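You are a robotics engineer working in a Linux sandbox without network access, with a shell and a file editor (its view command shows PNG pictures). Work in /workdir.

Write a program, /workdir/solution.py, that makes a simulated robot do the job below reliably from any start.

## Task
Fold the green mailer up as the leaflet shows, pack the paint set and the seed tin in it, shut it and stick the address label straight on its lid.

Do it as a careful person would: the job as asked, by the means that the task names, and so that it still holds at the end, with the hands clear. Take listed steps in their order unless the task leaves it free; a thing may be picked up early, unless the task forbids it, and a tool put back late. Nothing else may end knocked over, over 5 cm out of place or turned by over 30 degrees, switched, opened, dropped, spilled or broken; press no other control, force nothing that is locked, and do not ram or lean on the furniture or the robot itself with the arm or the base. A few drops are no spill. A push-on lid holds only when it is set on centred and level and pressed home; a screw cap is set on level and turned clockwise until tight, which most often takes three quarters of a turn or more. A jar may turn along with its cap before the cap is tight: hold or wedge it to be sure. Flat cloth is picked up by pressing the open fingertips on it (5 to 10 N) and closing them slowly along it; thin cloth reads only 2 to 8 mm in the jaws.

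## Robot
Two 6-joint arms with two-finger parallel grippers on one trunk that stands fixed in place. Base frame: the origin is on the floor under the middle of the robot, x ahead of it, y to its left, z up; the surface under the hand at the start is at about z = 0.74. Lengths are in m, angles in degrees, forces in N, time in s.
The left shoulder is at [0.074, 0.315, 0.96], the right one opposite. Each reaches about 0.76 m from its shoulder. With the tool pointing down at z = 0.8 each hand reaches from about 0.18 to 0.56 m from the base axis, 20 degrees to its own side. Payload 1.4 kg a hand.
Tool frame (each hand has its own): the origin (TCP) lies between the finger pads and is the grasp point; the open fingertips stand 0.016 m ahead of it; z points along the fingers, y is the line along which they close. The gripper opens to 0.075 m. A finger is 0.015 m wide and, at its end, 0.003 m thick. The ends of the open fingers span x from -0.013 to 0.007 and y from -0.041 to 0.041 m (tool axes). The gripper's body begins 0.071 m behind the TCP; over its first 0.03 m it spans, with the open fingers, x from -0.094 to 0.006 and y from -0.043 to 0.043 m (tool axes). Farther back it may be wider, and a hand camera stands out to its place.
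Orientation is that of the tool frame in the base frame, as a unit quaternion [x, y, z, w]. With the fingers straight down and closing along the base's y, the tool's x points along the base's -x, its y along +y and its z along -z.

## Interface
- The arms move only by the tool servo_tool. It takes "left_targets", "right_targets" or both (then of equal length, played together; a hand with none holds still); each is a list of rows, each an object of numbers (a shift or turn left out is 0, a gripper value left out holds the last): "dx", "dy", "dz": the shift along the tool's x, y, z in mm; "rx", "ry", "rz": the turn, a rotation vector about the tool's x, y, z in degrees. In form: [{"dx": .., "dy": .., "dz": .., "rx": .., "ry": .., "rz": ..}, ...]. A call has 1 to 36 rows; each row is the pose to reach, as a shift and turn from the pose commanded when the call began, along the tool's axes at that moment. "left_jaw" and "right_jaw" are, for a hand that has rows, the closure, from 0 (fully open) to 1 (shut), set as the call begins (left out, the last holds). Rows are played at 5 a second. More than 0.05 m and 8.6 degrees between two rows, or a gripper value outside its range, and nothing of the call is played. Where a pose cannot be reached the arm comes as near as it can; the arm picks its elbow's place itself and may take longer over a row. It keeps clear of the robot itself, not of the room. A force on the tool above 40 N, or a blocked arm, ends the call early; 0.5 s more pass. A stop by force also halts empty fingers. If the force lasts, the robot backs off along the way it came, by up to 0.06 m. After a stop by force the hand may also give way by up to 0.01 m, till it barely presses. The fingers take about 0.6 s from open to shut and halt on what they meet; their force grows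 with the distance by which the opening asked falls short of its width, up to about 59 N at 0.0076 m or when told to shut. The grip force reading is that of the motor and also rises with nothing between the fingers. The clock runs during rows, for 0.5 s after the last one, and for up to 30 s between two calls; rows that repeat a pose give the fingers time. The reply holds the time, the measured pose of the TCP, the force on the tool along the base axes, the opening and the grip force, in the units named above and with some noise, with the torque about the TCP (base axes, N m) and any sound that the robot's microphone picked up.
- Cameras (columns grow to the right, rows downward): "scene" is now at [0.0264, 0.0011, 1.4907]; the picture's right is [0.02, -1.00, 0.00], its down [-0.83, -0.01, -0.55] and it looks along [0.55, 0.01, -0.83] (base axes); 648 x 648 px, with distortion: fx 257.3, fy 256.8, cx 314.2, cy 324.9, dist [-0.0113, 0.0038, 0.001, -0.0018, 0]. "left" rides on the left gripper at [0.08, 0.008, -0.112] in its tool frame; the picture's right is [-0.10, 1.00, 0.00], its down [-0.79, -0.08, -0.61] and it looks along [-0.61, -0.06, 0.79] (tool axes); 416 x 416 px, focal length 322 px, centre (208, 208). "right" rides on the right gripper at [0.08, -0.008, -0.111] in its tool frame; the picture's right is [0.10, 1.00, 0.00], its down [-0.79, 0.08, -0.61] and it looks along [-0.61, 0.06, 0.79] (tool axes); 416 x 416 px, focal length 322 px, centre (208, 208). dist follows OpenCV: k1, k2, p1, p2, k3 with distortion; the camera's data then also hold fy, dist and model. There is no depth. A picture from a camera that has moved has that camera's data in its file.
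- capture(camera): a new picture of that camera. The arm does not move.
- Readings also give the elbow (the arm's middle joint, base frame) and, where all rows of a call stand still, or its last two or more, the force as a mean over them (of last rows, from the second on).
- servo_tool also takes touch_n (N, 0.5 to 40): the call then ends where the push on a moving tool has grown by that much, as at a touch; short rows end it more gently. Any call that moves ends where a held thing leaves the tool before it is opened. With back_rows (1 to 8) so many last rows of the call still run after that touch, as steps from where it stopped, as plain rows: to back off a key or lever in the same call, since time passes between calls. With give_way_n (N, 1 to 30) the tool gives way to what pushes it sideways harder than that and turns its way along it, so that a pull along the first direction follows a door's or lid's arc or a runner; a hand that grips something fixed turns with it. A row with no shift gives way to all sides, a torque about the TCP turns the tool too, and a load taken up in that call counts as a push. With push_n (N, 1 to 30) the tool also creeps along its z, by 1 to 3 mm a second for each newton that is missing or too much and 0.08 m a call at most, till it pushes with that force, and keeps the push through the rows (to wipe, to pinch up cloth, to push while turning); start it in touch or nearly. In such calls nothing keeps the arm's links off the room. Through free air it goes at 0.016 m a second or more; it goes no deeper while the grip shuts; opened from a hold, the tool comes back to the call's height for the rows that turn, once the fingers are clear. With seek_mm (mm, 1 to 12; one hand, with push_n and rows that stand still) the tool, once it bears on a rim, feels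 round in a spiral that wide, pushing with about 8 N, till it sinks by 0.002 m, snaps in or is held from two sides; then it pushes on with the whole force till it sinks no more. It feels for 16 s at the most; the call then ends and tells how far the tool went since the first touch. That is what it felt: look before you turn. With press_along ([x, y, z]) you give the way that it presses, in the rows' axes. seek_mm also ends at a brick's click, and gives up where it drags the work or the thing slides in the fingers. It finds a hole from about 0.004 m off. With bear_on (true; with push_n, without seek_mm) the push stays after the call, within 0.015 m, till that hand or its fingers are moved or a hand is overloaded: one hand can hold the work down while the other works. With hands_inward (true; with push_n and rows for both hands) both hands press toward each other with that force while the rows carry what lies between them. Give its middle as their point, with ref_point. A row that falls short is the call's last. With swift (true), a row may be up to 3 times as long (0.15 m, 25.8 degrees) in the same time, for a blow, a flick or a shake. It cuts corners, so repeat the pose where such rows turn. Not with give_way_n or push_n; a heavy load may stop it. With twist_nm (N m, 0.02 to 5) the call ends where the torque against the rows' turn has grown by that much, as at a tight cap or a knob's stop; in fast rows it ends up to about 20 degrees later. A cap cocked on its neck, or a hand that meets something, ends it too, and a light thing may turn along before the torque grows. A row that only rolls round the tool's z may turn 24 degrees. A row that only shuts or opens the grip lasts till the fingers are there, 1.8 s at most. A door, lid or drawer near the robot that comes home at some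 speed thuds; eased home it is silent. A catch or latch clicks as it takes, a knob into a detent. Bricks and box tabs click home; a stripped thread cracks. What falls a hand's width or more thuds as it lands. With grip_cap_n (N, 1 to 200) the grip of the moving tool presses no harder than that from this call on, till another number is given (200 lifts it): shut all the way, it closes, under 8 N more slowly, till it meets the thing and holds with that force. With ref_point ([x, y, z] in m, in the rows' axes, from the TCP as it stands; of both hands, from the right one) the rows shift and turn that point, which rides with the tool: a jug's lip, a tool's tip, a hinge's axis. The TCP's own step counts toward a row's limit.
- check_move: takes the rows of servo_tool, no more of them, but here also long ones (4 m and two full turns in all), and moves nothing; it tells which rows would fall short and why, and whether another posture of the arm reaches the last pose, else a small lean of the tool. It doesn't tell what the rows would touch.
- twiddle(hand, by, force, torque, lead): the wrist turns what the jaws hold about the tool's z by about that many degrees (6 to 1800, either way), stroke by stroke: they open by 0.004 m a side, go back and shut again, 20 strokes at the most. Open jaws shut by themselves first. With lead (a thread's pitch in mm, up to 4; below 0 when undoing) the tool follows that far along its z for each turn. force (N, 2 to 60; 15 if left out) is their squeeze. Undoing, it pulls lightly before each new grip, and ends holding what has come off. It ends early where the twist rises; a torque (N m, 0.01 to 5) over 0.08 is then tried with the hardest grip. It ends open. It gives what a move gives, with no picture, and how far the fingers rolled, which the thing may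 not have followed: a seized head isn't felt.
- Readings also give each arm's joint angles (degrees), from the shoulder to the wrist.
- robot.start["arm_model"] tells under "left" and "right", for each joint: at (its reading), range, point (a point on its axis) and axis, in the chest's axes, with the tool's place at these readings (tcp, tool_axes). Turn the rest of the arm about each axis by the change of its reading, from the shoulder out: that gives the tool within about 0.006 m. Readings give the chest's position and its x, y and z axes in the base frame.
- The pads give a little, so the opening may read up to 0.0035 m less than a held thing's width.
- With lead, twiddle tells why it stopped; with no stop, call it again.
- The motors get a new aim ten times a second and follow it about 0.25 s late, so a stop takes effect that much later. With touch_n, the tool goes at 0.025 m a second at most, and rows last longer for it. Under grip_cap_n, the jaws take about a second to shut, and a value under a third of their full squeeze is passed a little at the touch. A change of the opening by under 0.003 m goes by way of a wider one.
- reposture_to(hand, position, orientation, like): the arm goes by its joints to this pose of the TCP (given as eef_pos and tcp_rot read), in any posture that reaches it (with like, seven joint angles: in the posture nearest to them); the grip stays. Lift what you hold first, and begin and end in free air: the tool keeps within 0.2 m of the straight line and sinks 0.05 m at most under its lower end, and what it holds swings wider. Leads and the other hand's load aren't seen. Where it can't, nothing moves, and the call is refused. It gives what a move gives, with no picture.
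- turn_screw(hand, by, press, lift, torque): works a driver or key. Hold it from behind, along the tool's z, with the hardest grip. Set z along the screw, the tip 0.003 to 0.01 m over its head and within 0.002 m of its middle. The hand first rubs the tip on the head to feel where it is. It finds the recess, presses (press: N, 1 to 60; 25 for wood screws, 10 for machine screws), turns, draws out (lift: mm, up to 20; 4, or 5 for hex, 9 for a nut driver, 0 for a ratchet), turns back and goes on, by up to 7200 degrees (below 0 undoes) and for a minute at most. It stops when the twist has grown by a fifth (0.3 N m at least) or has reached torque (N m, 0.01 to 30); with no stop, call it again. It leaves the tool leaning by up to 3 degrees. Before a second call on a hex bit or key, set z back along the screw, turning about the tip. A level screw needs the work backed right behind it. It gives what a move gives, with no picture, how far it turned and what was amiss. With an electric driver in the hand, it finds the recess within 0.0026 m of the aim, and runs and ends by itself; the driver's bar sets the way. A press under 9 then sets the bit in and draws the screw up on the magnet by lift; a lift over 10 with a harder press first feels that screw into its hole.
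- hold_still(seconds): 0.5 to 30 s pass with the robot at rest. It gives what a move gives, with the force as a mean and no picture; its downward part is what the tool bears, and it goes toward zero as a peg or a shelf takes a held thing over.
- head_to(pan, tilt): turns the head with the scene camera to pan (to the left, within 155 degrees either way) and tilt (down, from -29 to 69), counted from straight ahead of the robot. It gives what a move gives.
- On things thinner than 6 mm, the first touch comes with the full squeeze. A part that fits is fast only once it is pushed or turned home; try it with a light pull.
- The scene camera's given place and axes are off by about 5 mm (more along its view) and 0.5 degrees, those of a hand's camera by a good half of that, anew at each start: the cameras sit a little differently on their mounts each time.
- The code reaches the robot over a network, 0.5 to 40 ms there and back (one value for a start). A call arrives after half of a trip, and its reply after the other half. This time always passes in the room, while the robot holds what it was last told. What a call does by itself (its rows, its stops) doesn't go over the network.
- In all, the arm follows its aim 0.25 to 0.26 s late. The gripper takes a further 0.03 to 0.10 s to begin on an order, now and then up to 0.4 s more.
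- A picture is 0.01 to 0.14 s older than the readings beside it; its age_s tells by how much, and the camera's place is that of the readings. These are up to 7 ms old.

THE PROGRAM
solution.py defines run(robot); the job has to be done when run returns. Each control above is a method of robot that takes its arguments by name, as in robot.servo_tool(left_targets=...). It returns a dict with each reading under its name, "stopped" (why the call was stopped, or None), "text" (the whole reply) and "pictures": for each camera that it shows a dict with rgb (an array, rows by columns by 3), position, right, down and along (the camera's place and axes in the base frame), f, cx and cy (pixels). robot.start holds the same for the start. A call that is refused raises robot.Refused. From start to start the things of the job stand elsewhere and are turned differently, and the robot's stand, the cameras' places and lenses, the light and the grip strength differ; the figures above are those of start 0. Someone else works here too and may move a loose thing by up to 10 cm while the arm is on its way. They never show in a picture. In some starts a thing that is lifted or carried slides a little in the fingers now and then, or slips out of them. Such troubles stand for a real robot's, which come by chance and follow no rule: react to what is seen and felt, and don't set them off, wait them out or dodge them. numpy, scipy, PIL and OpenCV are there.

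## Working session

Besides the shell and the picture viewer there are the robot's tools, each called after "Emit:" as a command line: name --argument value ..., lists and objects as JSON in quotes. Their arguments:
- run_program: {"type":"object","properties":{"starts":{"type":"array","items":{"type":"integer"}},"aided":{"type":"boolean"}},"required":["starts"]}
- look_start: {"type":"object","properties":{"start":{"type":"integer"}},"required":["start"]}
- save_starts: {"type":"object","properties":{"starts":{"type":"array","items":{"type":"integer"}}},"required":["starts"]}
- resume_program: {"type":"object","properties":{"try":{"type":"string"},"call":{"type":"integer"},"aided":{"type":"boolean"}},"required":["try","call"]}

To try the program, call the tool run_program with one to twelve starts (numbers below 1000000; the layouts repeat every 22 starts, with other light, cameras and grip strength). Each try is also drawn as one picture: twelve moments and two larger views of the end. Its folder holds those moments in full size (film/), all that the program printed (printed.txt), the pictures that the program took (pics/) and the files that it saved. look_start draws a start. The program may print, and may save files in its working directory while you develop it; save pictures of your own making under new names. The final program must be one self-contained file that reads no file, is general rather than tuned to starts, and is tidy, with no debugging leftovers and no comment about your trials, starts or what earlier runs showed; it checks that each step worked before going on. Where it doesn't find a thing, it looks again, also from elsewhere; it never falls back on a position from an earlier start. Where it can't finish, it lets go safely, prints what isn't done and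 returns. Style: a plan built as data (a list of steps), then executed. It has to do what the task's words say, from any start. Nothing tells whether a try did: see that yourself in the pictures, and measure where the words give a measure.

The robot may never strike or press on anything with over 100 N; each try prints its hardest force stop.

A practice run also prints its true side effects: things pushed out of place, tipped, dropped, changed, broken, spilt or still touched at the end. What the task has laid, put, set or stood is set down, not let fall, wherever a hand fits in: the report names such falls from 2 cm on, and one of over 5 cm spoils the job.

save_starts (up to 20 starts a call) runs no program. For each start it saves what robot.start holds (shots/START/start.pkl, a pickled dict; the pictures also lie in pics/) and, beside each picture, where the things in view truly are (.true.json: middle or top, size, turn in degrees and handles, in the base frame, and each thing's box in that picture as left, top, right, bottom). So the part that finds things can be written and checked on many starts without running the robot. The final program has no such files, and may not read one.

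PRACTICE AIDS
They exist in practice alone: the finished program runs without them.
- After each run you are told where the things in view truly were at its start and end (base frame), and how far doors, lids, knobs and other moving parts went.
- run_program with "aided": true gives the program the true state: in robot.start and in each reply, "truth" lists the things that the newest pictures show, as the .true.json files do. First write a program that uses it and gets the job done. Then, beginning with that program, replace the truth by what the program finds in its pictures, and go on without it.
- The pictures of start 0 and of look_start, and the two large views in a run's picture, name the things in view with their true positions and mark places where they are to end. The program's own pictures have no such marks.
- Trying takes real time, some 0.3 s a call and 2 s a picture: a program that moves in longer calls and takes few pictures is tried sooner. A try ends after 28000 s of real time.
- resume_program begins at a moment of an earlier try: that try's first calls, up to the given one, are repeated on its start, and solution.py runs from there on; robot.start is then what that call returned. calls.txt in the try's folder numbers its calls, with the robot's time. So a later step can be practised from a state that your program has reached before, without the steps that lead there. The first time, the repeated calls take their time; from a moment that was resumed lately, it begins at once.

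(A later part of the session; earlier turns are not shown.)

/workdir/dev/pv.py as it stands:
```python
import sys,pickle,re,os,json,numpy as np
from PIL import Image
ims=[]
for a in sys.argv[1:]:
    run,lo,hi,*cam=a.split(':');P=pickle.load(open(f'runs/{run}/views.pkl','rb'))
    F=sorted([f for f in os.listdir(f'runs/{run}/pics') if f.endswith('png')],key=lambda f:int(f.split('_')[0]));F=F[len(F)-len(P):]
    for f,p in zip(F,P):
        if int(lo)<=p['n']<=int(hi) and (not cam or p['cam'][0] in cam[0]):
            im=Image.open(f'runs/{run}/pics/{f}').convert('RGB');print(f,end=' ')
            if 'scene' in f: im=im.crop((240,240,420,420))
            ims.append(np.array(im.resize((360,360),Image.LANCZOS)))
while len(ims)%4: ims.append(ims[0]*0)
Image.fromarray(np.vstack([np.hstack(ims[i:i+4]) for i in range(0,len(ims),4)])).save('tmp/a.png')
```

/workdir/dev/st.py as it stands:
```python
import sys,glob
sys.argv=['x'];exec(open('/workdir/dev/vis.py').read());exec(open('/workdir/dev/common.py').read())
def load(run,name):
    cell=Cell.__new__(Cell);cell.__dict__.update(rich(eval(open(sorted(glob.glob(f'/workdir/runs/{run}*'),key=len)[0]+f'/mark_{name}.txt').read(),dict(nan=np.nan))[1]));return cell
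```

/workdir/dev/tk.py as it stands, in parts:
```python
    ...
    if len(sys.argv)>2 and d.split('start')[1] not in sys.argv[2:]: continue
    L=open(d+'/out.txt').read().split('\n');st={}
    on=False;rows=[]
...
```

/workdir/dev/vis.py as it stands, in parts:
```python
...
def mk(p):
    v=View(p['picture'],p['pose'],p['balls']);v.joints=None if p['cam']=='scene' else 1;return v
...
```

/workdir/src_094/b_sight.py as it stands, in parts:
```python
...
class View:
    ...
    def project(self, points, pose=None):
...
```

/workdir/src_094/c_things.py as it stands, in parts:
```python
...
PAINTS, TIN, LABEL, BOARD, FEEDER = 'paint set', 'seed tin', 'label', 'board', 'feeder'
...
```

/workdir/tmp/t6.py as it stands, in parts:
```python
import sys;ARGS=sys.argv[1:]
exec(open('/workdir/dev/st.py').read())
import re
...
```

```bash
cd /workdir && cat > dev/lb.py <<'E'
import sys;A=sys.argv[1:]
exec(open('/workdir/dev/st.py').read())
from PIL import Image
import os,re
rows=[]
for run in A:
    r='runs/'+run;t=open(r+'/out.txt').read();M=[(int(n),s) for n,s in re.findall(r'== \d+s #(\d+) (.*)',t)]
    cell=load(run,M[3][0]);top=cell.blocks[LABEL].top
    P=pickle.load(open(r+'/views.pkl','rb'));F=sorted([f for f in os.listdir(f'{r}/pics') if f.endswith('png')],key=lambda f:int(f.split('_')[0]));F=F[len(F)-len(P):]
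    ims=[]
    for (n0,s),(n,_) in zip(M,M[1:]):
        C=[(f,p) for f,p in zip(F,P) if p['cam']=='scene' and n0<p['n']<=n]
        if not C: continue
        f,p=C[-1];im=np.array(Image.open(f'{r}/pics/{f}').convert('RGB'));p['picture']['rgb']=im;x,y=(mk(p).project(top)-30).astype(int)
        im=cv2.resize(im[y:y+60,x:x+60],(110,110),interpolation=cv2.INTER_CUBIC);cv2.putText(im,f'{n0} {s[:12]}',(1,10),0,0.35,(255,0,0));ims.append(im)
    ims=(ims+[ims[0]*0]*30)[:30];rows+=[np.hstack(ims[:15]),np.hstack(ims[15:])]
Image.fromarray(np.vstack(rows)).save('tmp/a.png')
E
python3 dev/lb.py 094_start49 094_start51; sed -n '/prise_side left/,$p' runs/094_start60/out.txt | cut -c1-150 | grep -v '\.prise\|\.unpress\|\.tow\|\.let_go' | head -150
```

```text
== 1034s #579 prise_side left 
  strain 0.2 
1049 #585  .press r[41,-4,3] e[0,-4,-4] F[0.3,0.1,-17.3] w0 
1062 #596  .wait l[-181,3,54] e[7,-1,1] F[10.0,-0.3,-5.2] w43 r[37,-5,4] e[-3,-4,-2] F[-4.6,0.2,-18.0] w0 
1075 #607  .wait l[-164,3,60] e[12,-1,-1] F[2.6,-0.2,-0.8] w42 r[37,-5,4] e[-3,-5,-2] F[-4.5,0.1,-18.0] w0 
  seen Li=22 |
== 1093s #620 prise_side right 
  strain 0.5 
1108 #626  .press l[-42,-3,5] e[-1,-3,-2] F[0.1,0.2,-18.3] w0 
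1122 #637  .wait l[-38,-4,6] e[2,-4,-1] F[4.8,0.4,-18.7] w0 r[182,-4,53] e[-10,-7,-1] F[-9.6,0.8,-5.9] w43 
1136 #648  .wait l[-38,-4,6] e[2,-4,-1] F[4.8,0.2,-19.0] w0 r[169,-2,61] e[-10,-5,-1] F[-3.0,0.2,-2.0] w43 
  seen Ri=20 |
== 1154s #661 raise_side left 
  strain 1.0 
1164 #665  .press r[78,-1,65] e[1,2,-1] F[0.7,-0.8,-5.3] w58 
1170 #669  .follow l[-236,-2,9] e[1,-2,0] F[-0.4,-0.4,0.3] w0 
1172 #671  .follow l[-209,-1,10] e[1,-1,0] F[-0.2,0.1,-0.0] w0 
1173 #673  .follow l[-185,0,36] e[1,0,2] F[1.1,-0.4,0.1] w0 
1175 #675  .follow l[-172,3,59] e[-2,3,1] F[1.1,-0.7,0.6] w0 
1176 #677  .follow l[-148,0,77] e[0,0,1] F[1.3,-0.5,-0.1] w0 
1177 #679  .follow l[-126,2,86] e[-3,2,-1] F[3.1,-0.0,-0.3] w0 
1178 #681  .follow l[-92,-5,84] e[3,-5,-5] F[-0.1,-1.0,0.4] w0 
1180 #683  .follow l[-163,0,55] e[0,0,-1] F[-0.3,-0.1,0.2] w0 
1181 #685  .follow l[-159,0,47] e[0,0,-1] F[-0.0,-0.3,-0.3] w0 
1182 #687  .follow l[-138,-2,66] e[1,-2,0] F[0.3,-0.2,-0.1] w0 
1183 #689  .follow l[-117,-2,75] e[0,-2,-2] F[1.1,0.3,-0.1] w0 
1184 #691  .follow l[-93,-2,79] e[0,-2,-3] F[1.2,0.1,-0.1] w0 
1187 #693  .raise_side r[81,-2,53] e[4,-2,-6] F[-0.6,0.3,-11.7] w26 
1188 #695  .follow l[-88,-3,78] e[-4,-3,-5] F[5.6,1.0,-3.1] w0 
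1189 #697  .follow l[-85,-3,75] e[-9,-3,-7] F[10.8,2.0,-9.0] w0 
1197 #698  .wait l[-85,-3,75] e[-9,-3,-7] F[10.3,1.8,-8.8] w0 r[80,-2,53] e[3,-2,-6] F[-0.6,0.1,-12.2] w25 
1200 #700  .raise_side l[-155,-2,76] e[0,-2,-1] F[-0.1,-0.1,-0.2] w0 
  seen y=-8 F=81 Lo=50 Lt=32 Lw=14 |
  seen Lt=0 |
  FAILED
== 1209s #709 raise_side left RETRY
  strain 0.8 (4s)
1222 #713  .press r[79,2,62] e[1,3,-2] F[-0.2,-0.3,-5.7] w51 
1228 #717  .follow l[-236,-1,8] e[1,-1,0] F[-0.7,-0.3,0.3] w0 
   stop 1228.9 stopped in row 3 (left hand): the force on the tool passed its limit at 40 N (the readings ['raise_side', 'follow']
1232 #723  .follow l[-210,0,8] e[0,0,-1] F[-0.1,0.5,0.3] w0 
1233 #725  .follow l[-181,-3,39] e[5,-3,4] F[-0.5,-0.2,0.0] w0 
1234 #727  .follow l[-169,-1,60] e[1,-1,1] F[-0.1,0.3,-0.1] w0 
1236 #729  .follow l[-148,-1,77] e[0,-1,0] F[0.3,0.5,-0.1] w0 
1237 #731  .follow l[-122,-1,87] e[0,-1,0] F[0.2,-0.2,-0.0] w0 
1238 #733  .follow l[-95,-2,89] e[0,-2,0] F[-0.1,-0.3,-0.3] w0 
1240 #735  .follow l[-162,0,56] e[0,0,-1] F[-0.6,-0.3,0.2] w0 
1241 #737  .follow l[-158,0,47] e[1,0,-1] F[-0.6,-0.1,0.2] w0 
1242 #739  .follow l[-137,-2,68] e[1,-2,1] F[0.5,0.4,-0.0] w0 
1243 #741  .follow l[-116,-2,76] e[1,-2,-1] F[0.3,-0.2,-0.4] w0 
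1244 #743  .follow l[-96,-2,78] e[-2,-2,-4] F[2.4,0.6,-0.6] w0 
1247 #745  .raise_side r[82,1,53] e[4,1,-6] F[-0.4,-0.5,-11.5] w25 
1248 #747  .follow l[-91,-3,77] e[-7,-3,-6] F[8.6,2.4,-4.3] w0 
1249 #749  .follow l[-90,6,75] e[-14,6,-7] F[11.4,1.1,-8.8] w0 
1258 #750  .wait l[-89,6,75] e[-13,6,-8] F[10.6,0.7,-8.5] w0 r[82,1,53] e[5,1,-6] F[-0.5,-0.6,-11.6] w25 
1261 #752  .raise_side l[-154,-2,75] e[1,-2,-2] F[-1.0,-0.7,1.0] w0 
  seen y=-12 Lt=32 Li=30 Lw=9 |
== 1272s #763 roll_side left 
  strain 0.6 
1279 #767  .press r[78,1,62] e[1,2,-2] F[0.5,-0.8,-5.6] w51 
1285 #771  .roll_side l[-106,2,63] e[-8,3,-2] F[4.8,1.4,-2.0] w44 
1286 #773  .roll_side l[-83,1,64] e[-1,2,0] F[4.0,-0.2,-2.9] w37 
1288 #775  .roll_side r[80,0,54] e[3,0,-5] F[0.7,-1.0,-6.0] w24 
1289 #777  .roll_side l[-80,1,67] e[2,2,9] F[7.2,5.0,-11.6] w31 
1290 #779  .roll_side r[80,0,53] e[3,0,-6] F[0.1,-0.4,-6.2] w24 
1292 #781  .roll_side l[-67,-4,51] e[11,-3,1] F[-1.4,-1.5,-4.0] w34 
1293 #783  .roll_side l[-69,-16,26] e[7,-14,-12] F[-2.1,-1.2,-0.8] w38 
1294 #785  .roll_side l[-67,-13,24] e[11,-12,-8] F[-1.5,0.4,-0.8] w33 
1295 #787  .roll_side l[-64,-8,24] e[17,-6,-2] F[-1.8,0.5,0.2] w27 
1320 #788  .wait l[-64,-7,24] e[17,-6,-2] F[-1.8,0.5,0.1] w27 r[80,0,53] e[3,0,-6] F[0.1,-0.1,-6.1] w24 
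1321 #790  .roll_side l[-63,-2,30] e[18,-1,3] F[-1.9,0.4,0.6] w27 
1323 #792  .squeeze_side l[-65,1,30] e[7,3,4] F[0.2,1.1,-4.0] w9 
   sound 1327.0 heard: click, click
1327 #796  .squeeze_side l[-65,0,28] e[7,1,3] F[-0.4,0.5,-8.5] w10 
1328 #798  .squeeze_side l[-64,1,30] e[1,1,2] F[0.3,0.5,-1.3] w10 
  seen y=-40 yaw=-95 F=89 B=92 Lfe=93 Lbe=88 Lo=90 Lt=80 Li=188 Rfe=94 |
== 1343s #811 seat_side left 
1353 #815  .press l[-64,-5,64] e[-1,-2,-3] F[-0.5,-0.1,-12.0] w0 
1356 #816  .wait l[-65,-5,64] e[-1,-2,-2] F[-0.4,-0.1,-12.0] w0 r[159,-34,237] e[0,0,1] F[-0.4,0.3,-0.1] w24 
  seen Lt=90 Li=180 |
== 1363s #825 raise_side right 
  strain 1.0 
1379 #829  .press l[-54,-5,5] e[-3,-5,-2] F[0.3,0.6,-16.8] w0 
1385 #833  .follow r[236,-3,7] e[-1,-2,0] F[0.3,0.1,0.1] w0 
1386 #835  .follow r[209,-1,10] e[0,0,1] F[0.1,0.0,0.1] w0 
1388 #837  .follow r[185,-1,36] e[0,-1,1] F[-1.8,-0.5,-0.3] w0 
1389 #839  .follow r[169,1,60] e[0,2,0] F[-0.9,-0.8,0.3] w0 
1390 #841  .follow r[148,0,77] e[1,0,0] F[-1.4,-0.3,0.0] w0 
1391 #843  .follow r[128,3,83] e[7,3,-4] F[-5.1,0.1,-0.9] w0 
1392 #845  .follow r[103,-2,75] e[9,-2,-14] F[-7.6,-0.4,-0.7] w0 
1394 #847  .follow r[162,1,59] e[0,1,1] F[-0.6,0.4,-0.4] w0 
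1395 #849  .follow r[158,-1,48] e[0,-1,-1] F[0.7,-0.4,0.8] w0 
1396 #851  .follow r[138,-3,67] e[0,-2,1] F[-1.6,0.8,-0.7] w0 
1398 #853  .follow r[117,-3,76] e[1,-3,-2] F[-2.7,0.5,-0.7] w0 
1399 #855  .follow r[112,0,72] e[19,0,-10] F[-10.2,1.8,-5.3] w0 
1400 #857  .raise_side l[-67,-3,6] e[-17,-3,-1] F[1.9,0.2,-18.1] w0 
1402 #859  .follow r[110,-10,65] e[25,-10,-18] F[-11.3,4.0,-8.7] w0 
1410 #860  .wait l[-75,-5,6] e[-25,-5,-2] F[2.6,0.2,-18.4] w0 r[110,-10,65] e[25,-10,-18] F[-11.0,3.8,-8.2] w0 
1413 #862  .raise_side r[155,-2,76] e[0,-1,-1] F[-0.5,0.7,-0.8] w0 
  seen x=405 y=-3 Rfe=87 Ro=35 Rt=32 Ri=5 |
  seen Rt=0 |
  FAILED
== 1426s #871 prise_side right RETRY
  strain 3.3 (22s)
1463 #877  .press l[-25,-7,4] e[-5,-7,-4] F[0.4,0.5,-18.9] w0 
  seen Ro=14 Ri=41 |
== 1502s #906 raise_side right RETRY
  strain 2.8 -> slide 400 -10 -90 (45s)
  tow [-90, 11] 2x -> 400 -11 -91
  seen x=399 y=-10 yaw=-91 Rfe=91 |
1571 #936  .press l[-54,-5,6] e[-4,-5,-2] F[0.4,0.8,-17.3] w0 
1575 #940  .follow r[236,-2,6] e[-1,-2,-1] F[0.3,-0.6,0.3] w0 
1577 #942  .follow r[210,0,7] e[0,0,-1] F[0.5,-0.4,0.5] w0 
1578 #944  .follow r[177,-2,46] e[-5,-1,6] F[-0.6,-0.1,-0.6] w0 
1579 #946  .follow r[165,0,63] e[0,0,1] F[-0.9,0.9,-0.5] w0 
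1581 #948  .follow r[145,1,78] e[2,1,-1] F[-1.4,-0.1,-0.2] w0 
1582 #950  .follow r[135,2,79] e[18,2,-8] F[-7.3,1.5,-2.4] w0 
1583 #952  .follow r[116,-8,66] e[25,-8,-22] F[-11.5,1.2,-5.5] w0 
1585 #954  .follow r[161,-4,58] e[1,-3,-3] F[-0.7,0.8,-0.5] w0 
1586 #956  .follow r[159,-2,49] e[0,-2,-1] F[-0.3,0.4,-0.2] w0 
1587 #958  .follow r[137,-1,68] e[-1,-1,1] F[-0.4,-0.3,0.5] w0 
1588 #960  .follow r[124,0,73] e[9,0,-5] F[-3.3,0.4,-0.9] w0 
1589 #962  .follow r[116,-3,66] e[25,-2,-16] F[-10.3,2.7,-5.9] w0 
1591 #964  .raise_side l[-67,-6,6] e[-17,-6,-1] F[2.3,1.2,-19.9] w0 
1592 #966  .follow r[115,-3,61] e[34,-3,-21] F[-11.1,2.8,-7.3] w0 
1593 #968  .follow r[128,-15,51] e[55,-15,-28] F[-10.0,0.6,-8.7] w0 
1594 #970  .follow r[129,-18,42] e[65,-18,-30] F[-9.3,0.5,-9.6] w0 
1595 #972  .follow r[136,-18,31] e[78,-18,-33] F[-9.4,-0.2,-6.5] w0 
1596 #974  .follow r[135,-17,34] e[76,-16,-26] F[-13.3,3.7,-9.2] w0 
1604 #975  .wait l[-71,-6,6] e[-21,-6,-1] F[2.7,1.1,-20.3] w0 r[134,-16,35] e[75,-16,-25] F[-13.5,4.1,-10.0] w0 
1607 #977  .raise_side r[156,-1,76] e[0,-1,-1] F[0.5,-0.6,1.0] w0 
  seen y=16 yaw=-95 Ro=21 Rt=32 |
  seen Rt=0 |
  FAILED
== 1620s #986 raise_side right RETRY
  strain 2.1 -> slide 380 -40 -85 (57s)
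  tow [-90, 11] 3x -> 382 -36 -87
  seen x=382 y=-36 yaw=-87 |
1690 #1019  .press l[-53,-2,6] e[-2,-2,-2] F[0.2,0.1,-16.3] w0 
1695 #1023  .follow r[236,-2,7] e[-1,-2,0] F[-0.1,-0.0,-0.1] w0 
1696 #1025  .follow r[210,0,9] e[0,1,0] F[0.5,-0.4,0.2] w0 
1698 #1027  .follow r[176,-3,46] e[-6,-3,5] F[0.6,-0.6,-0.1] w0 
1699 #1029  .follow r[165,0,64] e[1,0,1] F[-0.8,0.4,-0.7] w0 
1700 #1031  .follow r[144,-1,78] e[2,-1,-1] F[-2.2,0.6,-0.6] w0 
1701 #1033  .follow r[128,1,80] e[12,1,-7] F[-6.7,1.0,-1.7] w0 
1702 #1035  .follow r[114,-1,68] e[24,-1,-20] F[-11.9,0.6,-4.6] w0 
1705 #1037  .follow r[160,-1,59] e[0,-1,-1] F[0.2,-0.2,0.6] w0 
1705 #1039  .follow r[160,-1,50] e[1,-1,0] F[-0.3,-0.1,-0.3] w0 
1706 #1041  .follow r[137,-1,68] e[-1,-1,0] F[-0.5,-0.0,0.1] w0 
1708 #1043  .follow r[123,-1,75] e[8,0,-3] F[-3.6,0.5,-1.5] w0 
```

View /workdir/tmp/a.png

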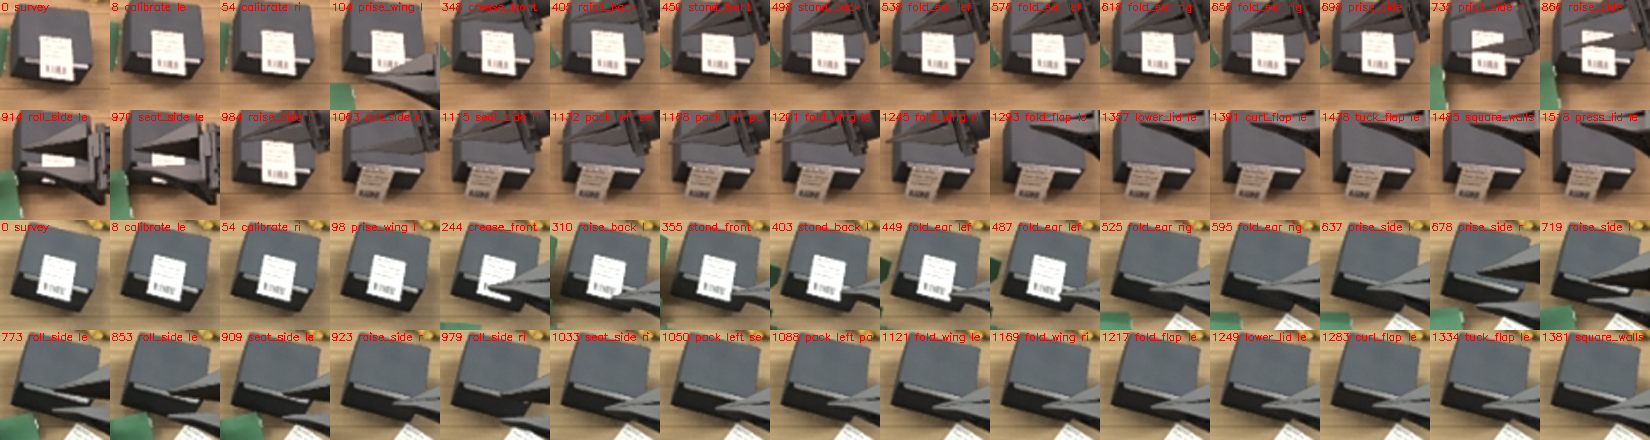

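```bash
cd /workdir && sed -n '/#1063 roll_side/,/#1115 seat/p' runs/094_start49/out.txt | cut -c1-170;  sed -n '/#525 fold_ear/,/#595 fold/p' runs/094_start51/out.txt | cut -c1-190; sed -n '/^def stroke/,/^def prise(/p;/^def fold_ear/,$p' src/g_fold.py; python3 dev/pv.py 094_start60:574:579 094_start60:820:825 094_start60:866:871  094_start60:980:986
```

```text
== 1576s #1063 roll_side right 
  strain 1.8 
1589 #1069  .press l[-49,-3,7] e[1,-3,-1] F[-0.4,-0.1,-10.4] w0 
1596 #1073  .roll_side r[95,-1,69] e[-2,0,4] F[-1.5,0.6,-1.5] w44 
1597 #1075  .roll_side r[75,-5,66] e[-7,-4,2] F[0.1,-0.8,-0.2] w37 
1598 #1077  .roll_side l[-49,-3,7] e[1,-3,-1] F[-0.5,-0.2,-10.3] w0 
1599 #1079  .roll_side r[73,-5,59] e[-8,-4,1] F[-0.1,-0.1,-2.9] w31 
1600 #1081  .roll_side l[-49,-3,7] e[1,-3,-1] F[-0.5,-0.2,-10.3] w0 
1602 #1083  .roll_side r[70,-7,47] e[-7,-6,-4] F[1.5,-1.0,-1.1] w34 
1602 #1085  .roll_side r[68,-7,33] e[-8,-6,-5] F[0.9,-0.4,-1.3] w38 
1604 #1087  .roll_side r[67,-5,30] e[-11,-4,-2] F[0.7,-0.1,-0.7] w33 
1605 #1089  .roll_side r[70,-4,27] e[-11,-3,1] F[0.2,0.6,-1.2] w27 
1631 #1090  .wait l[-49,-3,7] e[1,-3,-1] F[-0.4,-0.1,-10.3] w0 r[69,-4,27] e[-11,-3,1] F[0.3,0.5,-1.2] w27 
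1632 #1092  .roll_side r[70,-3,27] e[-11,-2,1] F[0.7,0.3,0.6] w27 
1633 #1094  .squeeze_side r[78,-2,29] e[-1,1,3] F[-0.1,0.5,-3.1] w9 
   sound 1636.8 heard: click, click
1637 #1098  .squeeze_side r[78,-3,25] e[0,1,0] F[0.2,0.0,-7.1] w10 
1638 #1100  .squeeze_side r[77,-1,25] e[-1,1,0] F[0.1,-0.3,0.6] w10 
1642 #1104  .unpress r[79,-1,96] e[1,1,1] F[0.1,-0.3,0.2] w30 
1644 #1106  .unpress l[-49,0,33] e[1,0,0] F[-0.2,0.1,0.0] w0 
  seen y=51 Rfe=99 Rbe=82 Ro=91 Rt=80 Ri=178 |
== 1656s #1115 seat_side right 
== 886s #525 fold_ear right back wall 
   way1 1.5 [lean20@60 cam@-58] J4:9 feeder#14:3 ap109 sag0
   way2 1.8 [lean50@-30 cam@-53] J3:39 label#14:-2 ap99 sag9
fold_ear strain 2.12 hold [lean30@-67 cam@-59] [-45.   0.] push [lean50@-45 cam@-68] [lean60@-39 cam@-107] [lean50@-30 cam@-140] [lean50@-45 cam@-135]
  strain 2.1 -> slide 400 -10 -90 (24s)
926 #533  .tow l[-190,-2,6] e[0,-2,1] F[0.1,0.1,-0.4] w0 r[191,-2,6] e[1,-1,1] F[-0.4,0.5,-2.0] w0 
928 #535  .tow l[-191,-3,5] e[0,-2,0] F[0.2,0.1,-6.6] w0 r[192,-2,5] e[2,-1,1] F[-0.6,0.3,-7.9] w0 
929 #537  .tow l[-209,-20,5] e[-1,1,1] F[-1.6,-2.2,-6.8] w0 r[175,14,6] e[4,-5,1] F[-3.1,3.3,-9.7] w0 
930 #540  .tow l[-206,-18,5] e[-1,1,1] F[-1.6,-2.4,-6.7] w0 r[179,13,6] e[5,-7,1] F[-2.9,3.9,-10.0] w0 
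933 #543  .tow l[-197,-11,30] e[1,-1,1] F[-0.0,0.1,-0.4] w0 r[187,2,31] e[0,1,1] F[-0.2,0.1,-0.6] w0 
  tow [-191, 0] [190, -1] 2x -> 399 -12 -91
  seen x=399 y=-11 yaw=-91 |
   way1 0.9 [lean20@30 cam@-88] J4:16 feeder#14:4 ap78 sag0
   way2 1.5 [lean30@22 cam@-48] J4:22 Rw#23:-0 ap90 sag8
fold_ear strain 1.61 hold [lean20@-90 cam@-122] [-30. -18.] push [lean30@-45 cam@-94] [lean50@-45 cam@-102] [lean60@-39 cam@-132] [lean50@-60 cam@-130]
966 #559  .press l[-31,-22,4] e[-1,-4,-3] F[-0.1,0.1,-14.5] w0 
976 #563  .follow r[143,80,11] e[12,0,-1] F[-2.1,-0.0,-1.0] w0 
979 #565  .follow r[139,60,22] e[8,-12,8] F[-2.5,0.7,-2.6] w0 
984 #567  .follow r[138,69,19] e[2,5,3] F[-0.9,-0.0,-1.0] w0 
985 #569  .follow r[135,49,20] e[4,5,1] F[-1.1,-0.5,0.2] w0 
986 #571  .follow r[120,30,21] e[0,0,0] F[-0.7,-0.9,0.2] w0 
987 #573  .follow r[109,21,23] e[0,-1,0] F[-1.8,0.2,-1.2] w0 
988 #575  .follow r[93,15,22] e[-2,-2,0] F[-1.6,0.7,-0.6] w0 
990 #577  .follow r[80,16,22] e[-2,-1,1] F[-1.0,0.4,-0.3] w0 
991 #579  .follow r[66,20,22] e[-2,-2,2] F[-1.0,1.2,-0.7] w0 
992 #581  .follow r[58,33,22] e[0,4,3] F[-0.9,1.0,-0.4] w0 
1008 #582  .wait l[-32,-21,4] e[-2,-3,-3] F[0.1,0.0,-14.6] w0 r[57,33,22] e[-1,4,3] F[-0.1,0.7,0.1] w0 
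1011 #584  .stroke r[119,20,18] e[2,-1,-1] F[-0.9,0.7,-0.6] w0 
1013 #586  .unpress l[-30,-18,32] e[0,0,1] F[0.0,-0.2,-0.4] w0 
  seen B=72 Rbe=81 |
== 1026s #595 fold_ear right front wall 
def stroke(cell, hand, inward, outward, spots, most=4, dwell=0, held=slice(None)):
    """One hand goes through the touches while the other holds the mailer down at one of the spots.
    The crease is given `dwell` seconds to set."""
    ways, hold, worst = plan_pair(cell, hand, inward + outward, spots, held=held)
    inward, outward = ways[:len(inward)], ways[len(inward):]
    yield worst
    press(cell, OTHER[hand], hold)
    cell.travel(hand, inward[0].pose, 0)
    gone = cell.follow(hand, inward[1:], most)
    if dwell:
        cell.wait(dwell)
    cell.move({hand: outward if gone > len(inward) - 3 else [Way(way.pose) for way in inward[gone - 1::-1]]}, speed=0.08)
    unpress(cell, OTHER[hand])


def prise(cell, hand, panel, edge, spots, passes):
def fold_ear(cell, hand, wall):
    s, mailer, ear = SIDE[hand], cell.mailer, f"{hand} {wall.split()[0]} ear"
    x, y = s * 132, 72 * (1 if wall == BACK else -1)
    fold = arc(mailer, {ear: 146, wall: 86}, ear, (x, y, 0), 1.1, step=20)
    ease = arc(fold[-1].mailer, {ear: 75}, ear, (x, y, 0), 0, (x, y, 10))
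    yield from stroke(cell, hand, [Touch(mailer, ear, (s * 150, y * 1.1, 12)), Touch(mailer, ear, (x, y, 10))] + fold, ease,
                      [(-s * 30, 0), (-s * 45, 0), (-s * 30, -y / 4)], 2.5, 15)


def side_panels(hand):
    return [f'{hand} {name}' for name in ('outer wall', 'wall top', 'inner wall', 'front ear', 'back ear')]


def prise_side(cell, hand):
    s = SIDE[hand]
    yield from prise(cell, hand, hand + ' wall top', (s * 225.6, 0), [(-s * 40, 0), (-s * 20, 0)], [(11, 38), (5, 50)])


def plan_brace(cell, hand, push, other_ways):
    """The ways on which the hand first holds the mailer and then braces it, for the far side to be folded.
    While its own side is still loose, a finger on each of its ears draws the front and back walls upright."""
    s, mailer, ears = SIDE[hand], cell.mailer, (hand + ' front ear', hand + ' back ear')
    square = mailer.changed({FRONT: 90, BACK: 90})
    if mailer[hand + ' inner wall'] > 150:
        hold, cost = plan_hold(cell, hand, [(s * 50, 0), (s * 35, 0)], -(push + 3) * UP, [square], other_ways)
        return (hold, hold), cost

    def way(state, lean, skew, newtons, narrower):
        frames = state.frames()
        a, b = [apply(frames[ear] @ inverse(PANELS[ear].hinge), np.array([s * 128, y, CARD / 2]) * MM)
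                for ear, y in zip(ears, (-110, 110))]
        return Way(shift((a + b) / 2) @ turn('z', mailer['yaw'] + 90 - (90 - skew) * s) @ turn('y', lean) @ DOWN
                   @ shift(13 * MM, 0, -7 * MM), -newtons * UP, np.linalg.norm(a - b) / MM - narrower)

    options = [[way(mailer, lean, skew, 5.6, 4), way(square, lean, skew, push, 12)]
               for lean in (45, 40, 35, 30) for skew in (0, 4, 8, 12, 16)]
    return best_ways(cell, hand, options, [mailer, square], other_ways, ears)


def plan_rolling(cell, hand):
    """The ways on which the outer fingertip holds the side against the ears while the inner one
    rolls the inner wall down, and their strain."""
    s, mailer, names = SIDE[hand], cell.mailer, side_panels(hand)[:3]
    outer, *rest = np.clip([mailer[name] for name in names], (48, 0, 0), (75, 50, 115))
    # the three creases; the outer fingertip's height on the wall, its gap and the opening (mm);
    # the outward lean; the inward and downward push
    stages = [((outer, *rest), 48, 45, 45, 48, 0, 0), ((77, *rest), 48, 6, 44, 48, 1, 0.7),
              ((91, 45, 72), 48, 0, 37, 46, 3.4, 2.7), ((91, 65, 104), 47, 0, 31, 32, 2.4, 4.5),
              ((91, 80, 119), 42, 0, 34.5, 19, 1.8, 5), ((90, 93, 134), 32, 0, 38, 10, 1.3, 5),
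              ((90, 98, 146), 28, 0, 33, 4, 1.3, 4), ((90, 98, 157), 23, 0, 27, 1, 1.3, 3),
              ((90, 98, 158), 24, 0, 27, -1, 1, 1.5)]
    states = [mailer.changed({FRONT: 90, BACK: 90, **dict(zip(names, row[0]))}) for row in stages]

    def way(wall, tilt, height, gap, opening, lean, inward, down):
        tip = shift(apply(wall, (0, height * MM, -CARD / 2 * MM))) @ turn('z', mailer['yaw']) @ shift(s * gap * MM, 0, 0)
        return Way(tip @ turn('y', s * lean) @ shift(-s * opening / 2 * MM, 0, 0) @ turn('z', 90) @ DOWN
                   @ turn('y', -tilt) @ shift(0, 0, -16 * MM), wall[:3, 2] * inward - UP * down, opening)

    options = [[way(state.frames()[names[0]], tilt, *row[1:]) for state, row in zip(states, stages)] for tilt in range(25, 51, 5)]
    return best_ways(cell, hand, options, states, skip=side_panels(hand))


def squeeze_side(cell, hand, pose):
    """Astride the side, the fingers squeeze it flat and then stroke down it lightly, till its tabs
    click. Rocking makes the pads slide where they would stick."""
    for depth, grip, drag, rock in ((0, 3, 7, 0), (2, 2, 8, 4), (5, 1, 8, 5), (6, 2, 8, 5), (6, 3, 7, 0), (8, 2, 8, 5)):
        cell.move({hand: [Way(above(pose, -depth), -2 * UP)] * 6}, jaws={hand: 0}, grip_cap_n=60)
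        cell.set_jaws(hand, 0, 5, grip_cap_n=grip)
        cell.move({hand: [Way(above(pose, -depth - 2) @ turn('y', rock * way), -drag * UP) for way in (0, 1, -1, 1, -1, 0)]})
        if cell.clicks:
            break
    cell.move({hand: [cell.pose(hand)]})
    cell.set_jaws(hand, 30, grip_cap_n=60)
    unpress(cell, hand, 70)


def astride(cell, hand, pose):
    """From the pose in which the rolling ends, that with the side midway between the fingers."""
    return shift(cell.mailer.pose[:3, 0] * SIDE[hand] * 9 * MM) @ pose


def roll_side(cell, hand):
    """Rolls the inner wall down, with more push where the hand stays too high, and squeezes it flat."""
    other = OTHER[hand]
    ways, worst = plan_rolling(cell, hand)
    (hold, brace), cost = plan_brace(cell, other, 7, ways[-4:])
    yield max(worst, cost)
    press(cell, other, hold)
    cell.clicks, extra = 0, 0
    cell.travel(hand, ways[0].pose, ways[0].opening)
    for stage, way in enumerate(ways[1:], 1):
        cell.move({hand: [Way(way.pose, way.force - extra * UP)]}, jaws={hand: way.opening}, grip_cap_n=20)
        if stage in (2, 3):
            cell.move({other: [brace] * 4}, jaws={other: brace.opening}, grip_cap_n=8)
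        if way is ways[-2]:
            cell.wait(25)
        too_high = (cell.pose(hand) - way.pose)[2, 3] / MM
        extra = np.clip(extra + too_high / 7, -2, 5) if stage > 2 else 0
    if too_high > 14:
        raise Trouble('the inner wall will not go down')
    squeeze_side(cell, hand, astride(cell, hand, above(cell.pose(hand), -too_high)))
    unpress(cell, other)


def raise_side(cell, hand):
    """Stands the side up against the ears. The fingers then let it back, start anew and wipe over it,
    so near the crease on top of the outer wall that this one breaks before the next one gives."""
    s, other, mailer = SIDE[hand], OTHER[hand], cell.mailer
    names = outer, top, inner = side_panels(hand)[:3]
    more = np.clip(mailer[inner] - 18, 0, 18)
    lifted = mailer.changed({top: 4, inner: 28 + more})
    entry = [Touch(mailer, None, (s * 243, 0, 20)), Touch(mailer, None, (s * 237, 0, 4)),
             Touch(lifted.changed({outer: 4}), None, (s * 210, 0, 5), wedge=(-s, 0))]
    up = arc(lifted.changed({outer: 14}), {outer: 86}, inner, (s * 192, 0, 0), 1.5, (s * 180, 0, 0), 20)
    anew = [Touch(lifted.changed({outer: 38}), inner, (s * x, 0, 3)) for x in (180, 170)]
    anew += arc(lifted.changed({outer: 56}), {outer: 90}, inner, (s * 170, 0, 0), (0.6, 1.5), (s * 172, 0, 0), 20)
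    over = [Touch(mailer.changed(dict(zip(names, np.add(angles, (0, 0, more))))), inner, (s * x, 0, 0), push)
            for *angles, x, push in ((93, 9, 40, 174, 4), (95, 16, 54, 177, 6), (96, 30, 72, 181, 6), (96, 48, 90, 185, 4),
                                     (95, 58, 102, 186, 4))]
    ease = arc(over[-1].mailer, {outer: 50, top: 32, inner: 55}, inner, over[-1].spot, 0, (s * 178, 0, 18), 20)
    ways, worst = plan_stroke(cell, hand, entry + up + anew + over + ease)
    (hold, brace), cost = plan_brace(cell, other, 12, ways[-10::2])
    yield max(worst, cost)
    press(cell, other, hold)
    cell.travel(hand, ways[0].pose, 0)
    cell.follow(hand, ways[1:-len(over + ease)], 8)
    cell.move({other: [brace] * 5}, jaws={other: brace.opening}, grip_cap_n=8)
    cell.follow(hand, ways[-len(over + ease):-len(ease)], 8)
    cell.wait(8)
    cell.move({hand: ways[-len(ease):]}, speed=0.08)
    unpress(cell, other)


def seat_side(cell, hand):
    """Presses on top of the folded side to set its tabs home. If they have not clicked, it is squeezed anew."""
    way, worst = plan_ridge(cell, hand, [cell.mailer])
    yield worst
    press(cell, hand, way)
    cell.wait(3)
    unpress(cell, hand)
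    if cell.clicks:
        cell.locked.update(side_panels(hand))
        cell.mailer.update(zip(side_panels(hand), (90, 90, 180, 90, 90)))
    else:
        pose = astride(cell, hand, plan_rolling(cell, hand)[0][-1].pose)
        cell.travel(hand, above(pose, 60), 34)
        cell.move({hand: [pose]})
        squeeze_side(cell, hand, pose)
619_scene.png 620_left.png 621_right.png 868_scene.png 869_left.png 870_right.png 914_scene.png 915_left.png 916_right.png 1030_scene.png 1031_left.png 1032_right.png 
```

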